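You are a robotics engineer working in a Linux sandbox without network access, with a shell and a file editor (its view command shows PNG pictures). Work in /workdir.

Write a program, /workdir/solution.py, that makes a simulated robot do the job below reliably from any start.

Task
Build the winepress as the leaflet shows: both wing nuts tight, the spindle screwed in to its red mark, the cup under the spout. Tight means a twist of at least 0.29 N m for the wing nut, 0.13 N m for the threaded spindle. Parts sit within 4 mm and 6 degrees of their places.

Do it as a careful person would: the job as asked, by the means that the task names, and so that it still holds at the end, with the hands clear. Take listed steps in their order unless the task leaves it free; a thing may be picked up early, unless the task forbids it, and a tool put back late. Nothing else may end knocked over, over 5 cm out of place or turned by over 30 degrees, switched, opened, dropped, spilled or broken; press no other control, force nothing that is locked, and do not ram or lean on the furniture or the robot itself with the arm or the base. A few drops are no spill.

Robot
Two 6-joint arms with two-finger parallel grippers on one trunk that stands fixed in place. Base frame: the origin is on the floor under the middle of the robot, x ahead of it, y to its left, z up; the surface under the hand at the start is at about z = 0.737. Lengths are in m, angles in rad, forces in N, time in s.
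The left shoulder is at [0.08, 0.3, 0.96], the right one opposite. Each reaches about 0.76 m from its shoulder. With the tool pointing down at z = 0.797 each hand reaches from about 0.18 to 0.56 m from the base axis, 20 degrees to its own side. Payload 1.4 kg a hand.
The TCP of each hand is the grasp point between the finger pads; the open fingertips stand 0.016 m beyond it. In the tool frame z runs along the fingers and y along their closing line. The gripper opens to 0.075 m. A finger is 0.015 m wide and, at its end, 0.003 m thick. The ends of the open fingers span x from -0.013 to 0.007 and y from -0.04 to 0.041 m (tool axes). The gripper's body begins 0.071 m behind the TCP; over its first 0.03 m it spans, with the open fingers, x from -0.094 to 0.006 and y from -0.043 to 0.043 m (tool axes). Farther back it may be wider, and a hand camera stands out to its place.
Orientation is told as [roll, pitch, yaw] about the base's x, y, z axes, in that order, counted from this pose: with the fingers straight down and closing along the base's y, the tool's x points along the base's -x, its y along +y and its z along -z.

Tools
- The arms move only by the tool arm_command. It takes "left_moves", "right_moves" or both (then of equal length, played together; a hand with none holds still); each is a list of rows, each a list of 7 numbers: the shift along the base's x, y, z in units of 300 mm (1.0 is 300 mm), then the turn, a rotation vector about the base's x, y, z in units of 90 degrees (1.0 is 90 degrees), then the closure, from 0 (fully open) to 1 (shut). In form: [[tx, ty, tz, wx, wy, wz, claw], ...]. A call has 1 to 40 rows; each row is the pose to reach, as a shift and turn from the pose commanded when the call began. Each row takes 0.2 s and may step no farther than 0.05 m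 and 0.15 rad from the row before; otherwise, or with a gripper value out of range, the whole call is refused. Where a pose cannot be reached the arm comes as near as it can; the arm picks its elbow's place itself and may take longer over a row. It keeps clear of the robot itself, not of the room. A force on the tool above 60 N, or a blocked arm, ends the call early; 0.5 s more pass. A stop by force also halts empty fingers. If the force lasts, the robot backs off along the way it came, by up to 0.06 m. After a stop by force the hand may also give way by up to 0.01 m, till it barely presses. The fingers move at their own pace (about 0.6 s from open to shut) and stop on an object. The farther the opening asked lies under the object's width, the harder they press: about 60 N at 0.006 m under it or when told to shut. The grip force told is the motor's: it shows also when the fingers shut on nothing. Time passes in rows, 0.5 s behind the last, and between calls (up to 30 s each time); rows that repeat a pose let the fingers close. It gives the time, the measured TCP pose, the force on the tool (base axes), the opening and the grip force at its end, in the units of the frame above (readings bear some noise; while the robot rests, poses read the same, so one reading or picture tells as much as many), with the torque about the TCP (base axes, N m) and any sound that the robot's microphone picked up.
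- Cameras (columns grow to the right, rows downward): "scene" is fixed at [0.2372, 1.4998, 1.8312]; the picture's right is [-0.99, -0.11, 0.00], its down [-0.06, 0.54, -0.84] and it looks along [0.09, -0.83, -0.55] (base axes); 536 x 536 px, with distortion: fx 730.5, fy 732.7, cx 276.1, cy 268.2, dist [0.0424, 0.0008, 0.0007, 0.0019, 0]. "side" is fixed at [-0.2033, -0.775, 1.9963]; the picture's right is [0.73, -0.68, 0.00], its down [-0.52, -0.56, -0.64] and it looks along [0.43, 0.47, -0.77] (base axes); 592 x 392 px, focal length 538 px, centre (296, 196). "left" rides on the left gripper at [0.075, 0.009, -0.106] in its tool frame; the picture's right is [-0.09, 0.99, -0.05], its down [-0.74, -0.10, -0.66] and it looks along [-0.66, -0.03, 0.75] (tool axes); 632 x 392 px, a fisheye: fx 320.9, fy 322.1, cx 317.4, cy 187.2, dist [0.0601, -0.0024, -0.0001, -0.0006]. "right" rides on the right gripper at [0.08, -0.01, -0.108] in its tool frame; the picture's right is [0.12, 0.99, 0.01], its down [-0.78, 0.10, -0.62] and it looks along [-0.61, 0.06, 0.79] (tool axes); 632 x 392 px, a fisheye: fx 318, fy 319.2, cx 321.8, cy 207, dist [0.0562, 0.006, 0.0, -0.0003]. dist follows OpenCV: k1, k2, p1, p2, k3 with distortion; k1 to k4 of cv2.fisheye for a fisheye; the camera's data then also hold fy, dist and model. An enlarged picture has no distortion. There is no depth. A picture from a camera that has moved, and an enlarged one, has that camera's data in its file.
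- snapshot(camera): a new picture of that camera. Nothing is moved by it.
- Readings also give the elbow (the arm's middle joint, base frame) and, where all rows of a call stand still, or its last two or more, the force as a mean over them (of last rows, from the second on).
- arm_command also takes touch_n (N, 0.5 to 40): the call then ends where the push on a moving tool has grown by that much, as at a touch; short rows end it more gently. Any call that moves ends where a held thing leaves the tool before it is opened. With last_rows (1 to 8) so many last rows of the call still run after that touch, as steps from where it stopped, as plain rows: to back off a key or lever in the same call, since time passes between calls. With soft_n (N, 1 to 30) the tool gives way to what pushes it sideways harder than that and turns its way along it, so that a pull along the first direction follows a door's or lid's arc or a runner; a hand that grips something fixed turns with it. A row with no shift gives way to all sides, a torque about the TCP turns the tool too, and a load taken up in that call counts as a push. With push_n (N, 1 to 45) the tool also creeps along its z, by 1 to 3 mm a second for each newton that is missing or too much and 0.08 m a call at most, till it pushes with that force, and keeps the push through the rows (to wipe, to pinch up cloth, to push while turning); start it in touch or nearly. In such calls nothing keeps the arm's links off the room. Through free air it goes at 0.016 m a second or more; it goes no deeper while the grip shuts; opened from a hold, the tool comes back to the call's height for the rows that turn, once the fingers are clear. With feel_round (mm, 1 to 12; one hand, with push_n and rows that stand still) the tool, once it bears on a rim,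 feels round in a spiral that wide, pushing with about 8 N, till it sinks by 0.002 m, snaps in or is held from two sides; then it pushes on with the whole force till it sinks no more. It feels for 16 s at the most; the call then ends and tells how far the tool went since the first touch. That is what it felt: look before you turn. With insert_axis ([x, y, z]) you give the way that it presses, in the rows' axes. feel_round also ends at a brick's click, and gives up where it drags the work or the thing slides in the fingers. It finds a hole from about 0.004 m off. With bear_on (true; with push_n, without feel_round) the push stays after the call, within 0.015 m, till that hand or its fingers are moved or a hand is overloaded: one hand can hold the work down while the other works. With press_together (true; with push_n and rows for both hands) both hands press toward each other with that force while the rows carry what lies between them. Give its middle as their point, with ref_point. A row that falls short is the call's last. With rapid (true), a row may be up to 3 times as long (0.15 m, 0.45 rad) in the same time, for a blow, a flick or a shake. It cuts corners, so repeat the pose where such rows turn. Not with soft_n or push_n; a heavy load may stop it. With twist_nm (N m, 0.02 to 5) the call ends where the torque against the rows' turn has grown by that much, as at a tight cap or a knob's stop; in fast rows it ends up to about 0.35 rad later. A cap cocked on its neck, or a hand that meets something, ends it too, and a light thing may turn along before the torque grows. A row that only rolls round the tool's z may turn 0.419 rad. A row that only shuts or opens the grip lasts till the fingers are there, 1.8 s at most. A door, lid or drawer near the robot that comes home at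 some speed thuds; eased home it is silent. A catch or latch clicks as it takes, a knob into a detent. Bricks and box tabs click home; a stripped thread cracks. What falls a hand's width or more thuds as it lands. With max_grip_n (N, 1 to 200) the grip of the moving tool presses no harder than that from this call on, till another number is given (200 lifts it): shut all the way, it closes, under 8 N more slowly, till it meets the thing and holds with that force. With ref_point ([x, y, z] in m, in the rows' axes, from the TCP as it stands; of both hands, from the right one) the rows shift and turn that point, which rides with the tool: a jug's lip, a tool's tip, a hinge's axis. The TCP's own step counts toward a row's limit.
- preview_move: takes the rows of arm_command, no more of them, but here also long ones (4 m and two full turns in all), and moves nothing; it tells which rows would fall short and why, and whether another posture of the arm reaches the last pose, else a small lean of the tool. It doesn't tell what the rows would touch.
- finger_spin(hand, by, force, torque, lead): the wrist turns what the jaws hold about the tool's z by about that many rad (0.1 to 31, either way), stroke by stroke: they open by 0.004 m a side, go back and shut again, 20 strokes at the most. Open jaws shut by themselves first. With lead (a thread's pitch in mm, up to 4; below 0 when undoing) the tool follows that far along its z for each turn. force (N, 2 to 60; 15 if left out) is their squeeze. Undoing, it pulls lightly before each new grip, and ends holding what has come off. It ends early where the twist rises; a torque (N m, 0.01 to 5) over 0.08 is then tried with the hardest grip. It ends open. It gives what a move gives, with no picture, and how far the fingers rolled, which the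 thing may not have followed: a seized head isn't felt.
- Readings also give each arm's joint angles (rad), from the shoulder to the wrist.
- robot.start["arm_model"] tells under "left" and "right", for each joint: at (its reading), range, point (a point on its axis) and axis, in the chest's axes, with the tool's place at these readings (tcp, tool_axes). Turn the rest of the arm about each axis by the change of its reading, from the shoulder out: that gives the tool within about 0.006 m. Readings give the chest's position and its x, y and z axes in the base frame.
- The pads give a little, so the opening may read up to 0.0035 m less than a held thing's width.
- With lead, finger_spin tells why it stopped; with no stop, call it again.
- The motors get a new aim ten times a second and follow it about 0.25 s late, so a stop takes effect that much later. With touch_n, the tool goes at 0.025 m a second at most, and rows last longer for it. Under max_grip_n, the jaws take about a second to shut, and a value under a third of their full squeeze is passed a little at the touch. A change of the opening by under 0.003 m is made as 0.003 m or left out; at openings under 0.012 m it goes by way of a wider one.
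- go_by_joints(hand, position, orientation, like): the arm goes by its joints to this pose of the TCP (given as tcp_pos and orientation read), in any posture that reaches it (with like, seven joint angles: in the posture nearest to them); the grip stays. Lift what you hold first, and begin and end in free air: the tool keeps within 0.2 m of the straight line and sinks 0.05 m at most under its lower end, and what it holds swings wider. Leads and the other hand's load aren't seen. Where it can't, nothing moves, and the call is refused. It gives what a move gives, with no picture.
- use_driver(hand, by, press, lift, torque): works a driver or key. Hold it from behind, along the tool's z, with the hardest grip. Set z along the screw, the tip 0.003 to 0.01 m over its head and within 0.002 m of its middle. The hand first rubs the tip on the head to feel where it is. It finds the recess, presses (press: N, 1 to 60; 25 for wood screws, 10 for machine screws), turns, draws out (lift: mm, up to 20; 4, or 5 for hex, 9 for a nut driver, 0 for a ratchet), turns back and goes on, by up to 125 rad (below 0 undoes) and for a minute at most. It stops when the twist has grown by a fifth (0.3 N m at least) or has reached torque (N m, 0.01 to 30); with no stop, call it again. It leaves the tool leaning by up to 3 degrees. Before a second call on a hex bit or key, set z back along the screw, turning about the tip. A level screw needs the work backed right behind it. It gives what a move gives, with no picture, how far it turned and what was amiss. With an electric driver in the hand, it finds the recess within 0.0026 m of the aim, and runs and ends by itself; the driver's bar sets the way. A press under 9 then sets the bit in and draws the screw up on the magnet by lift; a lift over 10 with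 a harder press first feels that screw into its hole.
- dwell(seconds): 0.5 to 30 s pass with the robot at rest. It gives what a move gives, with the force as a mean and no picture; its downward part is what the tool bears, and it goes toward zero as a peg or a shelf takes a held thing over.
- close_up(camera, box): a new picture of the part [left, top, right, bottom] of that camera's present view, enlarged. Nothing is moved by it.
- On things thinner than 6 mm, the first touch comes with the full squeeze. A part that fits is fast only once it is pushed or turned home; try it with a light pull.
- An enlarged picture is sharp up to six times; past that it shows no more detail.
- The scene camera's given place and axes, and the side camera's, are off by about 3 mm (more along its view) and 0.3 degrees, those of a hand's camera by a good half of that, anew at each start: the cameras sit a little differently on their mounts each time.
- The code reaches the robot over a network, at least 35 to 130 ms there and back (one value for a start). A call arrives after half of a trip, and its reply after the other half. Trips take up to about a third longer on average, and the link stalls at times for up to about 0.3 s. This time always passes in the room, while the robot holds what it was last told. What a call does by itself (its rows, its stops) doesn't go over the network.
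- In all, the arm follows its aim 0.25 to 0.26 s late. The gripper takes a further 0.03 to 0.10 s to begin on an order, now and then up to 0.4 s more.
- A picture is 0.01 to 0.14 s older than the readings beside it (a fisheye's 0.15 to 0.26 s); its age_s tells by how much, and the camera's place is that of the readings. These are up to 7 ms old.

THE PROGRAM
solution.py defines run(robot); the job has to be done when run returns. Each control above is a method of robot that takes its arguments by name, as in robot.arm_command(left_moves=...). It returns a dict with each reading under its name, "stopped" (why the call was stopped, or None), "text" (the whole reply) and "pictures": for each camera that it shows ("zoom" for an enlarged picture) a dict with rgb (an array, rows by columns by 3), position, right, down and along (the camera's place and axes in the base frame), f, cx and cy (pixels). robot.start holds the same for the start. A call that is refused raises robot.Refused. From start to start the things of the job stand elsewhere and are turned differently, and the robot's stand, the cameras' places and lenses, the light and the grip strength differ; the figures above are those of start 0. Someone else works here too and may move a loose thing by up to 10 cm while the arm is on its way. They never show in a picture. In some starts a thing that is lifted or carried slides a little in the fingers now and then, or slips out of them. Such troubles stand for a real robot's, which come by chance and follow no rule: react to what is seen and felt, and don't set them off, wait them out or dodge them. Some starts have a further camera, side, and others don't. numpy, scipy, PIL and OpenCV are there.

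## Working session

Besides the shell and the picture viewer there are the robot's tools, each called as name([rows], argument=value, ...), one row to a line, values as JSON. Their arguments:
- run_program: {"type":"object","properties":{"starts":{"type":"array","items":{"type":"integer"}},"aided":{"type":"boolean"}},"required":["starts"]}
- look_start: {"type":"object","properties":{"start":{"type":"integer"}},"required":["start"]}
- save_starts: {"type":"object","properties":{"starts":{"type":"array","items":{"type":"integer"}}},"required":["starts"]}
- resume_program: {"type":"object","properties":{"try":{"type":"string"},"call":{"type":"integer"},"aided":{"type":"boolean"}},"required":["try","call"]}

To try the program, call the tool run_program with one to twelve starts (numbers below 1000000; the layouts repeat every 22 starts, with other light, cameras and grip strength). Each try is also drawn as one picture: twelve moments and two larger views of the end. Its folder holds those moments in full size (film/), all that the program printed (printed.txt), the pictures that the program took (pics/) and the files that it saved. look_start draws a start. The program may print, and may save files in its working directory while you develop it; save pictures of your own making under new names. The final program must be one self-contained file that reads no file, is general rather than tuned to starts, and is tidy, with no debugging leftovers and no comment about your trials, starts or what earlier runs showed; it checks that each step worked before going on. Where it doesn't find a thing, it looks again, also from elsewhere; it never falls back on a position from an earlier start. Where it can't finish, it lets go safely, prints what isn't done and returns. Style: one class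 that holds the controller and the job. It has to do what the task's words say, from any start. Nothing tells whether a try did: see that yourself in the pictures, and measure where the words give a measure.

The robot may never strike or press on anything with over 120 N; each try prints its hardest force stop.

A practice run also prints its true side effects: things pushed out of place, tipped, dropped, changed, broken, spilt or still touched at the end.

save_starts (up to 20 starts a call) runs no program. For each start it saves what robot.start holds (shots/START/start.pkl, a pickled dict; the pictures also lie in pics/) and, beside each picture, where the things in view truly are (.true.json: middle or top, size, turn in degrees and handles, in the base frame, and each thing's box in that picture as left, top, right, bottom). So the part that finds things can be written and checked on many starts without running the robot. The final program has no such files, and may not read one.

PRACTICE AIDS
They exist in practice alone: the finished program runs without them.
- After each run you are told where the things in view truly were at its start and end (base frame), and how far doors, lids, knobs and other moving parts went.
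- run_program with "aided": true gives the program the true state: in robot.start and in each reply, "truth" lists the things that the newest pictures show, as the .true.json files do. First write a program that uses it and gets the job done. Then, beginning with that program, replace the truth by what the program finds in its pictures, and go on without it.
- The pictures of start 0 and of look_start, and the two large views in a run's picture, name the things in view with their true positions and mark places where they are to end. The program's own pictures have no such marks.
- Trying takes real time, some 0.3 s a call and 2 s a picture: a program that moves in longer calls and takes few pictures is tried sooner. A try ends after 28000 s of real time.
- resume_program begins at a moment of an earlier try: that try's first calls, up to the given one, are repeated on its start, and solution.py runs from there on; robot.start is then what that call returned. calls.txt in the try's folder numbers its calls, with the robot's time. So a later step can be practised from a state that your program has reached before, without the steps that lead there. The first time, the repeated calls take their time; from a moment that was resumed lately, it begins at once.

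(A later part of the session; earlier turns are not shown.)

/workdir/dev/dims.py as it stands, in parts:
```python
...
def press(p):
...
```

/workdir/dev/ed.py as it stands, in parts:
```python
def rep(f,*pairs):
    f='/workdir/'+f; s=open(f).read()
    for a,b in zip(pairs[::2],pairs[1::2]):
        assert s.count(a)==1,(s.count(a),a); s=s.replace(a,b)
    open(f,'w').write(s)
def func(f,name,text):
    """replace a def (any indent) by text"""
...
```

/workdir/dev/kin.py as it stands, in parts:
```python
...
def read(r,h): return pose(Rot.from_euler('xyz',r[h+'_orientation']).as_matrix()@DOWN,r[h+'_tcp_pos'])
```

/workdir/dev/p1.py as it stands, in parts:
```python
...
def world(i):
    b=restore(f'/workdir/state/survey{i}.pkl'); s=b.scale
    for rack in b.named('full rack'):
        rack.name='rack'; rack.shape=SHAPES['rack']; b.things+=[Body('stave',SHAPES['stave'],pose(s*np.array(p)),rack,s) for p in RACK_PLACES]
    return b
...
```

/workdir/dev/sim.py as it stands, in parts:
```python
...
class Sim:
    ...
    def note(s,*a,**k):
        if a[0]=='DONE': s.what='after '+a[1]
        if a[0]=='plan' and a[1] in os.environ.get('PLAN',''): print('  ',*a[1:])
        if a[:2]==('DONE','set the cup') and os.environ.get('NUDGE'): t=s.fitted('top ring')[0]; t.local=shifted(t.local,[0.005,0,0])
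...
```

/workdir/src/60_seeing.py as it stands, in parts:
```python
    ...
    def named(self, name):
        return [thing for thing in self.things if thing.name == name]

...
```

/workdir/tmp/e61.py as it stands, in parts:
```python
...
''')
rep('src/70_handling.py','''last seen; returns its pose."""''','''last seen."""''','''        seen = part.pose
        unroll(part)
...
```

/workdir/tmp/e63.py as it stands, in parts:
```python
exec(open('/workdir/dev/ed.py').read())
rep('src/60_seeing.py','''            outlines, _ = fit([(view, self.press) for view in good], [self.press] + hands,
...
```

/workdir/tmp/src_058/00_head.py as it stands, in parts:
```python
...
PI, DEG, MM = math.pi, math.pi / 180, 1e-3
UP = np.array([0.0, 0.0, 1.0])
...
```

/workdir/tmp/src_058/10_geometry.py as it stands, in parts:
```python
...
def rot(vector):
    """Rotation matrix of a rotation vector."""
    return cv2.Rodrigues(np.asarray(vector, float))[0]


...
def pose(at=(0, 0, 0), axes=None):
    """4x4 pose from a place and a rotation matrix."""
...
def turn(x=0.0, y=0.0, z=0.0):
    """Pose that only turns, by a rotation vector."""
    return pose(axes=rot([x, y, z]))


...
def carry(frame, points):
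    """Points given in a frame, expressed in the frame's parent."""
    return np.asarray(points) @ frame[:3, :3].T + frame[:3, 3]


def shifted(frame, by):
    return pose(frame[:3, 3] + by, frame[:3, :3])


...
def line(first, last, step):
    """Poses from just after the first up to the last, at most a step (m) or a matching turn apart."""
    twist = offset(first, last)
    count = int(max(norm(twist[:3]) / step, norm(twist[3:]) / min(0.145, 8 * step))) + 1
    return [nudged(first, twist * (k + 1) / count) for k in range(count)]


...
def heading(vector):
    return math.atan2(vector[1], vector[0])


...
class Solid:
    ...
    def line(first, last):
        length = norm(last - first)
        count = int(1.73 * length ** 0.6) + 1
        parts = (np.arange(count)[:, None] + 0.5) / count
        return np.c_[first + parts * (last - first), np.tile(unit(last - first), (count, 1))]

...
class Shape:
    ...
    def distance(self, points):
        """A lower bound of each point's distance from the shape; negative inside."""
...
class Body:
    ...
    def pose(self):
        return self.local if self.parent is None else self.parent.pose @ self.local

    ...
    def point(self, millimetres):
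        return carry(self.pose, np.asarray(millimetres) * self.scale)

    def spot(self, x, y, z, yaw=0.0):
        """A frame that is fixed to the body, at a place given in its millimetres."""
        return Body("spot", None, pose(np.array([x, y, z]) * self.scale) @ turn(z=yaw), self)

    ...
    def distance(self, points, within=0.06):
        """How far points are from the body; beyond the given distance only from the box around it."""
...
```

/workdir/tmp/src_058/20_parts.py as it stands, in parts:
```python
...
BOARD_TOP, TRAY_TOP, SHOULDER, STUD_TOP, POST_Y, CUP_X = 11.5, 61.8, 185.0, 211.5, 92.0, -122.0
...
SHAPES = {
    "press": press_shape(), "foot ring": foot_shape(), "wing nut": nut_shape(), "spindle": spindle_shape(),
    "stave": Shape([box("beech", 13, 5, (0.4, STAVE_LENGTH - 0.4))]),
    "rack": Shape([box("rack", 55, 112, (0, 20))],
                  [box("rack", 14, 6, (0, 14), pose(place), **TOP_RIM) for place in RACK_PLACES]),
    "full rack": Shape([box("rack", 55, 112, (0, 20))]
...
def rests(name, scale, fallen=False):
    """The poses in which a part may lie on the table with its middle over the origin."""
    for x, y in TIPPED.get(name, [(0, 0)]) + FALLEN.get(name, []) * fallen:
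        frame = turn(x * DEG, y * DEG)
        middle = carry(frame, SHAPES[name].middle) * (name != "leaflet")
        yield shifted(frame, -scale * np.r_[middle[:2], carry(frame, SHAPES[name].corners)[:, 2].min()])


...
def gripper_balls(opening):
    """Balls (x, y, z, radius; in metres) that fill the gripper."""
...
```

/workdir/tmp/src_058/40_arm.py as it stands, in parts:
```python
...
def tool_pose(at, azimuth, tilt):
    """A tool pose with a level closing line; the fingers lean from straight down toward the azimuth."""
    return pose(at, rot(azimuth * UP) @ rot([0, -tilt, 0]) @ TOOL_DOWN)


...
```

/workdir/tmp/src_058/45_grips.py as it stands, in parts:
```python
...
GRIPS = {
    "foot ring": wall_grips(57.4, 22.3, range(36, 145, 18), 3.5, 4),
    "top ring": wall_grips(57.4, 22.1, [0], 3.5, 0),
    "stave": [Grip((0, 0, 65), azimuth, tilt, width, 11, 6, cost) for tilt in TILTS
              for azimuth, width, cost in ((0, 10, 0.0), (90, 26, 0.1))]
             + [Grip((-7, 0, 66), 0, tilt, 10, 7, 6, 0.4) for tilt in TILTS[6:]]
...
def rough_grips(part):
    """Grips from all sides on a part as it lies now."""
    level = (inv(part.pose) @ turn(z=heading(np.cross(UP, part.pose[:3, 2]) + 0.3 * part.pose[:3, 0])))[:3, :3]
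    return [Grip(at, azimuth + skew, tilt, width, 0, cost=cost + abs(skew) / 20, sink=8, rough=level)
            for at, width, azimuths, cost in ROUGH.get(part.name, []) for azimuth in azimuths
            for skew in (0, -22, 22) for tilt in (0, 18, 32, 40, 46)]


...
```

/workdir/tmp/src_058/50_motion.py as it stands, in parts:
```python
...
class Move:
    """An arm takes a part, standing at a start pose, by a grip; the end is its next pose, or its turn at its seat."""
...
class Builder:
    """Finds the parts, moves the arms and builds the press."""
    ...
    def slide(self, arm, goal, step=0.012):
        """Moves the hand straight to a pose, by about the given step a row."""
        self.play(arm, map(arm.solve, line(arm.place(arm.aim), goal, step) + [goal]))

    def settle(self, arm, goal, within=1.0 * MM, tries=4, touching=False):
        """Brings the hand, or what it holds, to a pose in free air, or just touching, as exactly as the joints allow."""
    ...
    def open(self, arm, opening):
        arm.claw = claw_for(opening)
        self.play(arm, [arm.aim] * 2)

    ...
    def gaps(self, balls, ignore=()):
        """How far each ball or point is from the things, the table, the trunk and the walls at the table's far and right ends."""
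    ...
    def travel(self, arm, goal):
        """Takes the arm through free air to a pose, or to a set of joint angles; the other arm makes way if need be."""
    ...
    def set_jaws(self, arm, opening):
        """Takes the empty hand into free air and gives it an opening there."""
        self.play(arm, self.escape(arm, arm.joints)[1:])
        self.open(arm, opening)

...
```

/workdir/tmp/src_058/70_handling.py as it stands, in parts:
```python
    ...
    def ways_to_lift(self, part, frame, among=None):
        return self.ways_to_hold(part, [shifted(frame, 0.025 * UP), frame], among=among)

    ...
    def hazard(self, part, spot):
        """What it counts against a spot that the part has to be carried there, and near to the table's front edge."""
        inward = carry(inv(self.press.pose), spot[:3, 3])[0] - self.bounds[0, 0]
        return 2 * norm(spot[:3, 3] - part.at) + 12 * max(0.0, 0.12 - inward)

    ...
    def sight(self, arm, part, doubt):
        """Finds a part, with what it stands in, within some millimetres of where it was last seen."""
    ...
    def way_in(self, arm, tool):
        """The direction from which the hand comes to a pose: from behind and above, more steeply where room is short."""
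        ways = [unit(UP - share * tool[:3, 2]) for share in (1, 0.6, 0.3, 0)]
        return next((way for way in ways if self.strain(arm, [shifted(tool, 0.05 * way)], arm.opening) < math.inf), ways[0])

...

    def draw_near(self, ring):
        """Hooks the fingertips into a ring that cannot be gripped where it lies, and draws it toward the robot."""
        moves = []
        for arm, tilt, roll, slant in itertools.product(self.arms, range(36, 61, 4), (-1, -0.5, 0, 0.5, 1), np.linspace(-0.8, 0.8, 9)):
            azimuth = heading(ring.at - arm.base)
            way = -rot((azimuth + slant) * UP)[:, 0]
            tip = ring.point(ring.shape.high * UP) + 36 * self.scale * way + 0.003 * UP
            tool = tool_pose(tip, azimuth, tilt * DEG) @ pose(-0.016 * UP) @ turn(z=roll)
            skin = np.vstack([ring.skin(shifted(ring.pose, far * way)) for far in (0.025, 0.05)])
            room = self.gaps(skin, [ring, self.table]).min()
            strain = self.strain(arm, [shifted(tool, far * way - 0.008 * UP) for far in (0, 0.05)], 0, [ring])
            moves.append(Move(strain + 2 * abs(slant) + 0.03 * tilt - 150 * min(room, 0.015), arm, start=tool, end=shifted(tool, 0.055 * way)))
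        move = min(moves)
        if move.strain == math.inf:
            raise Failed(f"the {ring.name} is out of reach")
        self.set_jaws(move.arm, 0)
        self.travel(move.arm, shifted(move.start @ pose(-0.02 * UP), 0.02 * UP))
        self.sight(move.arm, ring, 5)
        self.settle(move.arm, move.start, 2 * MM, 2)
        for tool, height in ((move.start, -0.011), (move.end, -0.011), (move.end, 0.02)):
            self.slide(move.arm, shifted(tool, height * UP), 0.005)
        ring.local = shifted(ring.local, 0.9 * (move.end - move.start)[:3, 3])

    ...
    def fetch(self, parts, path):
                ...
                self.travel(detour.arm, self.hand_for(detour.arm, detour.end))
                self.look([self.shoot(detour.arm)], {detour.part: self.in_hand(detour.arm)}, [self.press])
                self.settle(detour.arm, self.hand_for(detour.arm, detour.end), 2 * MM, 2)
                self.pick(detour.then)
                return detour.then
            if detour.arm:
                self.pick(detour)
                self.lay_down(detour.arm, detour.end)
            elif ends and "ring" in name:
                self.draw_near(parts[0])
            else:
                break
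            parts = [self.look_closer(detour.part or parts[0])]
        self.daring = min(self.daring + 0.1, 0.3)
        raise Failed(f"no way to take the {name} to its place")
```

View /workdir/runs/058_start81/film.png

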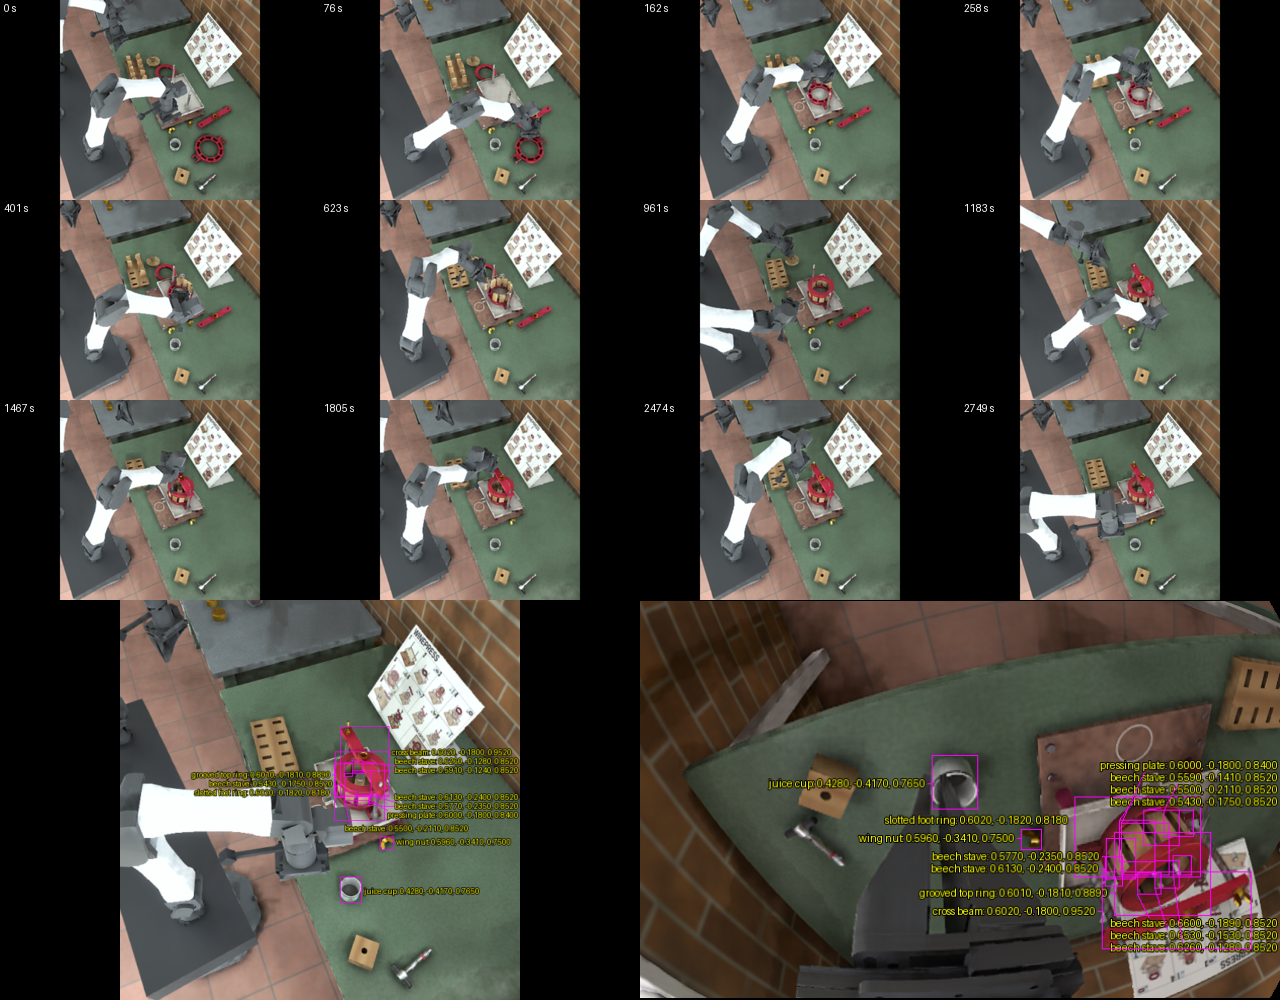

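```bash
cd /workdir; for s in 168 113 117 75 79 83 85; do rm -rf runs/058_start$s/pics; done; cat > tmp/e64.py <<'E'
exec(open('/workdir/dev/ed.py').read())
func('src/70_handling.py','draw_near','''
    def ways_to_hook(self, ring):
        """Moves in which the fingertips hook into a ring and draw it toward the robot."""
        for arm, tilt, roll, aside in itertools.product(self.arms, range(36, 61, 4), (-1, -0.5, 0, 0.5, 1), np.linspace(-0.8, 0.8, 9)):
            azimuth = heading(ring.at - arm.base)
            way = -rot((azimuth + aside) * UP)[:, 0]
            tip = ring.point(ring.shape.high * UP) + 36 * self.scale * way - 0.008 * UP
            tool = tool_pose(tip, azimuth, tilt * DEG) @ pose(-0.016 * UP) @ turn(z=roll)
            skin = np.vstack([ring.skin(shifted(ring.pose, far * way)) for far in (0.025, 0.05)])
            room = self.gaps(skin, [ring, self.table]).min()
            strain = self.strain(arm, [shifted(tool, far * way + 0.003 * UP) for far in (0, 0.05)], 0, [ring])
            yield Move(strain + 2 * abs(aside) + 0.03 * tilt - 150 * min(room, 0.015), arm, start=tool, end=shifted(tool, 0.055 * way))

    def ways_to_push(self, part):
        """Moves in which the fingertips push a part away from its neighbours and into easier reach."""
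        skin = part.skin(part.pose)
        for arm, angle in itertools.product(self.arms, range(0, 360, 15)):
            way, across, _ = rot(angle * DEG * UP).T
            end = shifted(part.pose, 0.045 * way)
            if self.gaps(np.linspace(skin, part.skin(end), 6)[1:] + 0.003 * UP, [part]).min() < 0:
                continue
            room = self.gaps(part.skin(end) + np.array([[[0.03]], [[0.06]]]) * UP, [part, self.table]).min()
            cost = 20 * abs(norm((end[:3, 3] - arm.base)[:2]) - 0.4) - 100 * min(room, 0.04) + 5 * self.hazard(part, end)
            for _ in range(60):
                back, aside, swing, tilt, roll = self.random.uniform((0.008, -0.25, -1.2, 0, -1.6), (part.radius + 0.012, 0.25, 1.2, 0.9, 1.6))
                tip = part.middle - back * way + aside * part.radius * across
                tip[2] = skin[:, 2].min() + 0.001 + 0.005 * math.sin(tilt)
                tool = tool_pose(tip, heading(tip - arm.base) + swing, tilt) @ pose(-0.016 * UP) @ turn(z=roll)
                last = shifted(tool, (0.045 + back / 2) * way)
                if part.distance(carry(tool, gripper_balls(0)[:, :3])).min() > 0.004:
                    strain = self.strain(arm, [shifted(each, 0.003 * UP) for each in (tool, *line(tool, last, 0.03))], 0, [part])
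                    yield Move(cost + strain + 3 * abs(aside), arm, start=tool, end=last)

    def shove(self, part):
        """Slides a part that cannot be gripped where it lies to a better place, with the tips of the shut fingers."""
        move = min(self.ways_to_hook(part) if "ring" in part.name else self.ways_to_push(part), default=Move())
        if move.strain == math.inf:
            return False
        self.note("shove", round(move.strain, 1), move.arm.name, ((move.end - move.start)[:3, 3] / MM).round())
        self.set_jaws(move.arm, 0)
        self.travel(move.arm, shifted(move.start, 0.045 * self.way_in(move.arm, move.start)))
        was = part.middle
        self.sight(move.arm, part, 5)
        start, end = [shifted(tool, (part.middle - was) * [1, 1, 0]) for tool in (move.start, move.end)]
        self.settle(move.arm, shifted(start, 0.012 * UP), 2 * MM, 2)
        for tool in (start, end, shifted(end, 0.03 * UP)):
            self.slide(move.arm, tool, 0.005)
        part.local = shifted(part.local, 0.8 * (end - start)[:3, 3])
        return True
''')
rep('src/70_handling.py','''            elif ends and "ring" in name:
                self.draw_near(parts[0])
            else:
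                break
''','''            elif not ends or parts[0].parent or not self.shove(parts[0]):
                break
''')
E
python3 tmp/e64.py; cat > tmp/t41.py <<'E'
import sys; sys.argv=['x']
exec(open('/workdir/dev/p1.py').read())
Builder.note=lambda *a,**k:None
b=world(15); print(b.press.at,b.scale); rng=np.random.default_rng(1)
b.things=[t for t in b.things if t.name not in('foot ring','top ring','beam','plate','stave')]
nut=b.named('wing nut')[0]; b.things.remove(b.named('wing nut')[1])
for name,x,y,z,yaw in [('wing nut',13,-153,0,15),('wing nut',13,-153,0,195),('wing nut',0,-157,0,90),('wing nut',-110,-70,BOARD_TOP,40),('wing nut',-100,60,BOARD_TOP,0),('wing nut',-60,-100,TRAY_TOP,40),('wing nut',200,-250,0,0),('stave',-20,-150,0,90),('stave',-105,60,BOARD_TOP,0)]:
    nut.name=name; nut.shape=SHAPES[name]; nut.local=b.press.spot(x,y,z,yaw*DEG).pose@next(rests(name,b.scale)); t=time.time()
    st=b.ways_to_lift(nut,nut.pose,list(itertools.product(b.arms,GRIPS[name]+rough_grips(nut))))
    M=[m for m in b.ways_to_push(nut) if m.strain<99]
    print(name,x,y,z,yaw,'starts',len(st),'pushes',len(M),end=' ')
    if M: m=min(M); print(round(m.strain,1),m.arm.name,((m.end-m.start)[:3,3]@b.press.pose[:3,:3]*1e3).round(),'tip',((carry(m.start,[0,0,.016])-nut.middle)@b.press.pose[:3,:3]*1e3).round(),'z',m.start[:3,2],end=' ')
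    print(f'{time.time()-t:.0f}s')
E
python3 tmp/t41.py | head -20
```

```text
[ 0.6  -0.18  0.74] 0.0010574446090780112
wing nut 13 -153 0 15 starts 0 pushes 10 2.0 right [ 53. -22.   0.] tip [-22.  10.  -3.] z [ 0.53  0.11 -0.84] 1s
wing nut 13 -153 0 195 starts 0 pushes 4 1.6 right [-62.  -8.  -0.] tip [35.  7. -2.] z [ 0.44  0.45 -0.78] 1s
wing nut 0 -157 0 90 starts 4 pushes 26 0.3 right [-45. -34.  -0.] tip [22. 10. -4.] z [ 0.3  -0.12 -0.95] 1s
wing nut -110 -70 11.5 40 starts 10 pushes 95 -0.9 right [-23. -55.  -0.] tip [11. 26. -3.] z [ 0.48  0.23 -0.85] 1s
wing nut -100 60 11.5 0 starts 16 pushes 53 1.4 right [-31.  42.   0.] tip [  5. -14.  -2.] z [ 0.58  0.2  -0.79] 1s
wing nut -60 -100 61.8 40 starts 5 pushes 8 0.4 right [ 9. 61.  0.] tip [ -5. -33.  -3.] z [ 0.57  0.1  -0.81] 0s
wing nut 200 -250 0 0 starts 0 pushes 0 0s
stave -20 -150 0 90 starts 0 pushes 0 1s
stave -105 60 11.5 0 starts 0 pushes 27 1.4 right [-59.  25.  -0.] tip [40. -6. -1.] z [ 0.75  0.01 -0.66] 1s
```

```bash
cd /workdir && ls && ls runs | tail -12 && du -sh runs && wc -l src/*.py solution.py && diff -rq src tmp/src_058; sed -n 1,400p src/70_handling.py | grep -n "def " 
```

```text
dev
pics
runs
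shots
solution.py
src
src_bak1
start0
state
tmp
057_start93
057_start94
057_start95
057_start96
058_start113
058_start117
058_start168
058_start75
058_start79
058_start81
058_start83
058_start85
3.8G	runs
    30 src/00_head.py
   259 src/10_geometry.py
   140 src/20_parts.py
   396 src/30_vision.py
   101 src/35_search.py
   224 src/40_arm.py
    93 src/45_grips.py
   209 src/50_motion.py
   338 src/60_seeing.py
   365 src/70_handling.py
   177 src/75_placing.py
   124 src/80_screwing.py
   140 src/90_job.py
  2566 solution.py
  5162 total
Files src/70_handling.py and tmp/src_058/70_handling.py differ
3:    def ways_to_hold(self, part, path, seated=False, among=None, as_held=False):
22:    def ways_to_lift(self, part, frame, among=None):
25:    def ways_to_seat(self, part, path, held_by=None):
29:    def plan(self, parts, ends):
34:    def free_spots(self, part, like, lean=0.0):
48:    def hazard(self, part, spot):
53:    def ways_to_stand(self, nut, ends):
69:    def some(self, ways):
74:    def stopover(self, part, starts, ends):
87:    def handover(self, part, starts, ends):
104:    def detour(self, part, ends):
120:    def in_hand(self, arm, loose=1.0):
126:    def sight(self, arm, part, doubt):
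146:    def way_in(self, arm, tool):
151:    def pick(self, move, lift=0.03):
196:    def wiggle(self, arm, tool, phase, rise=0.0):
203:    def draw_out(self, arm):
215:    def hand_for(self, arm, frame):
219:    def release(self, arm, spare=4):
229:    def back_off(self, arm):
232:    def touchdown(self, arm, frame):
242:    def lay_down(self, arm, frame):
255:    def lay_aside(self, arm):
271:    def ways_to_hook(self, ring):
283:    def ways_to_push(self, part):
303:    def shove(self, part):
320:    def loose(self, name):
328:    def fetch(self, parts, path):
```

```bash
cd /workdir && diff tmp/src_058/70_handling.py src/70_handling.py | cut -c1-200
```

```text
271,274c271,273
<     def draw_near(self, ring):
<         """Hooks the fingertips into a ring that cannot be gripped where it lies, and draws it toward the robot."""
<         moves = []
<         for arm, tilt, roll, slant in itertools.product(self.arms, range(36, 61, 4), (-1, -0.5, 0, 0.5, 1), np.linspace(-0.8, 0.8, 9)):
---
>     def ways_to_hook(self, ring):
>         """Moves in which the fingertips hook into a ring and draw it toward the robot."""
>         for arm, tilt, roll, aside in itertools.product(self.arms, range(36, 61, 4), (-1, -0.5, 0, 0.5, 1), np.linspace(-0.8, 0.8, 9)):
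276,277c275,276
<             way = -rot((azimuth + slant) * UP)[:, 0]
<             tip = ring.point(ring.shape.high * UP) + 36 * self.scale * way + 0.003 * UP
---
>             way = -rot((azimuth + aside) * UP)[:, 0]
>             tip = ring.point(ring.shape.high * UP) + 36 * self.scale * way - 0.008 * UP
281,283c280,305
<             strain = self.strain(arm, [shifted(tool, far * way - 0.008 * UP) for far in (0, 0.05)], 0, [ring])
<             moves.append(Move(strain + 2 * abs(slant) + 0.03 * tilt - 150 * min(room, 0.015), arm, start=tool, end=shifted(tool, 0.055 * way)))
<         move = min(moves)
---
>             strain = self.strain(arm, [shifted(tool, far * way + 0.003 * UP) for far in (0, 0.05)], 0, [ring])
>             yield Move(strain + 2 * abs(aside) + 0.03 * tilt - 150 * min(room, 0.015), arm, start=tool, end=shifted(tool, 0.055 * way))
> 
>     def ways_to_push(self, part):
>         """Moves in which the fingertips push a part away from its neighbours and into easier reach."""
>         skin = part.skin(part.pose)
>         for arm, angle in itertools.product(self.arms, range(0, 360, 15)):
>             way, across, _ = rot(angle * DEG * UP).T
>             end = shifted(part.pose, 0.045 * way)
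>             if self.gaps(np.linspace(skin, part.skin(end), 6)[1:] + 0.003 * UP, [part]).min() < 0:
>                 continue
>             room = self.gaps(part.skin(end) + np.array([[[0.03]], [[0.06]]]) * UP, [part, self.table]).min()
>             cost = 20 * abs(norm((end[:3, 3] - arm.base)[:2]) - 0.4) - 100 * min(room, 0.04) + 5 * self.hazard(part, end)
>             for _ in range(60):
>                 back, aside, swing, tilt, roll = self.random.uniform((0.008, -0.25, -1.2, 0, -1.6), (part.radius + 0.012, 0.25, 1.2, 0.9, 1.6))
>                 tip = part.middle - back * way + aside * part.radius * across
>                 tip[2] = skin[:, 2].min() + 0.001 + 0.005 * math.sin(tilt)
>                 tool = tool_pose(tip, heading(tip - arm.base) + swing, tilt) @ pose(-0.016 * UP) @ turn(z=roll)
>                 last = shifted(tool, (0.045 + back / 2) * way)
>                 if part.distance(carry(tool, gripper_balls(0)[:, :3])).min() > 0.004:
>                     strain = self.strain(arm, [shifted(each, 0.003 * UP) for each in (tool, *line(tool, last, 0.03))], 0, [part])
>                     yield Move(cost + strain + 3 * abs(aside), arm, start=tool, end=last)
> 
>     def shove(self, part):
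>         """Slides a part that cannot be gripped where it lies to a better place, with the tips of the shut fingers."""
>         move = min(self.ways_to_hook(part) if "ring" in part.name else self.ways_to_push(part), default=Move())
285c307,308
<             raise Failed(f"the {ring.name} is out of reach")
---
>             return False
>         self.note("shove", round(move.strain, 1), move.arm.name, ((move.end - move.start)[:3, 3] / MM).round())
287,292c310,318
<         self.travel(move.arm, shifted(move.start @ pose(-0.02 * UP), 0.02 * UP))
<         self.sight(move.arm, ring, 5)
<         self.settle(move.arm, move.start, 2 * MM, 2)
<         for tool, height in ((move.start, -0.011), (move.end, -0.011), (move.end, 0.02)):
<             self.slide(move.arm, shifted(tool, height * UP), 0.005)
<         ring.local = shifted(ring.local, 0.9 * (move.end - move.start)[:3, 3])
---
>         self.travel(move.arm, shifted(move.start, 0.045 * self.way_in(move.arm, move.start)))
>         was = part.middle
>         self.sight(move.arm, part, 5)
>         start, end = [shifted(tool, (part.middle - was) * [1, 1, 0]) for tool in (move.start, move.end)]
>         self.settle(move.arm, shifted(start, 0.012 * UP), 2 * MM, 2)
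>         for tool in (start, end, shifted(end, 0.03 * UP)):
>             self.slide(move.arm, tool, 0.005)
>         part.local = shifted(part.local, 0.8 * (end - start)[:3, 3])
>         return True
335,337c361
<             elif ends and "ring" in name:
<                 self.draw_near(parts[0])
<             else:
---
>             elif not ends or parts[0].parent or not self.shove(parts[0]):
```

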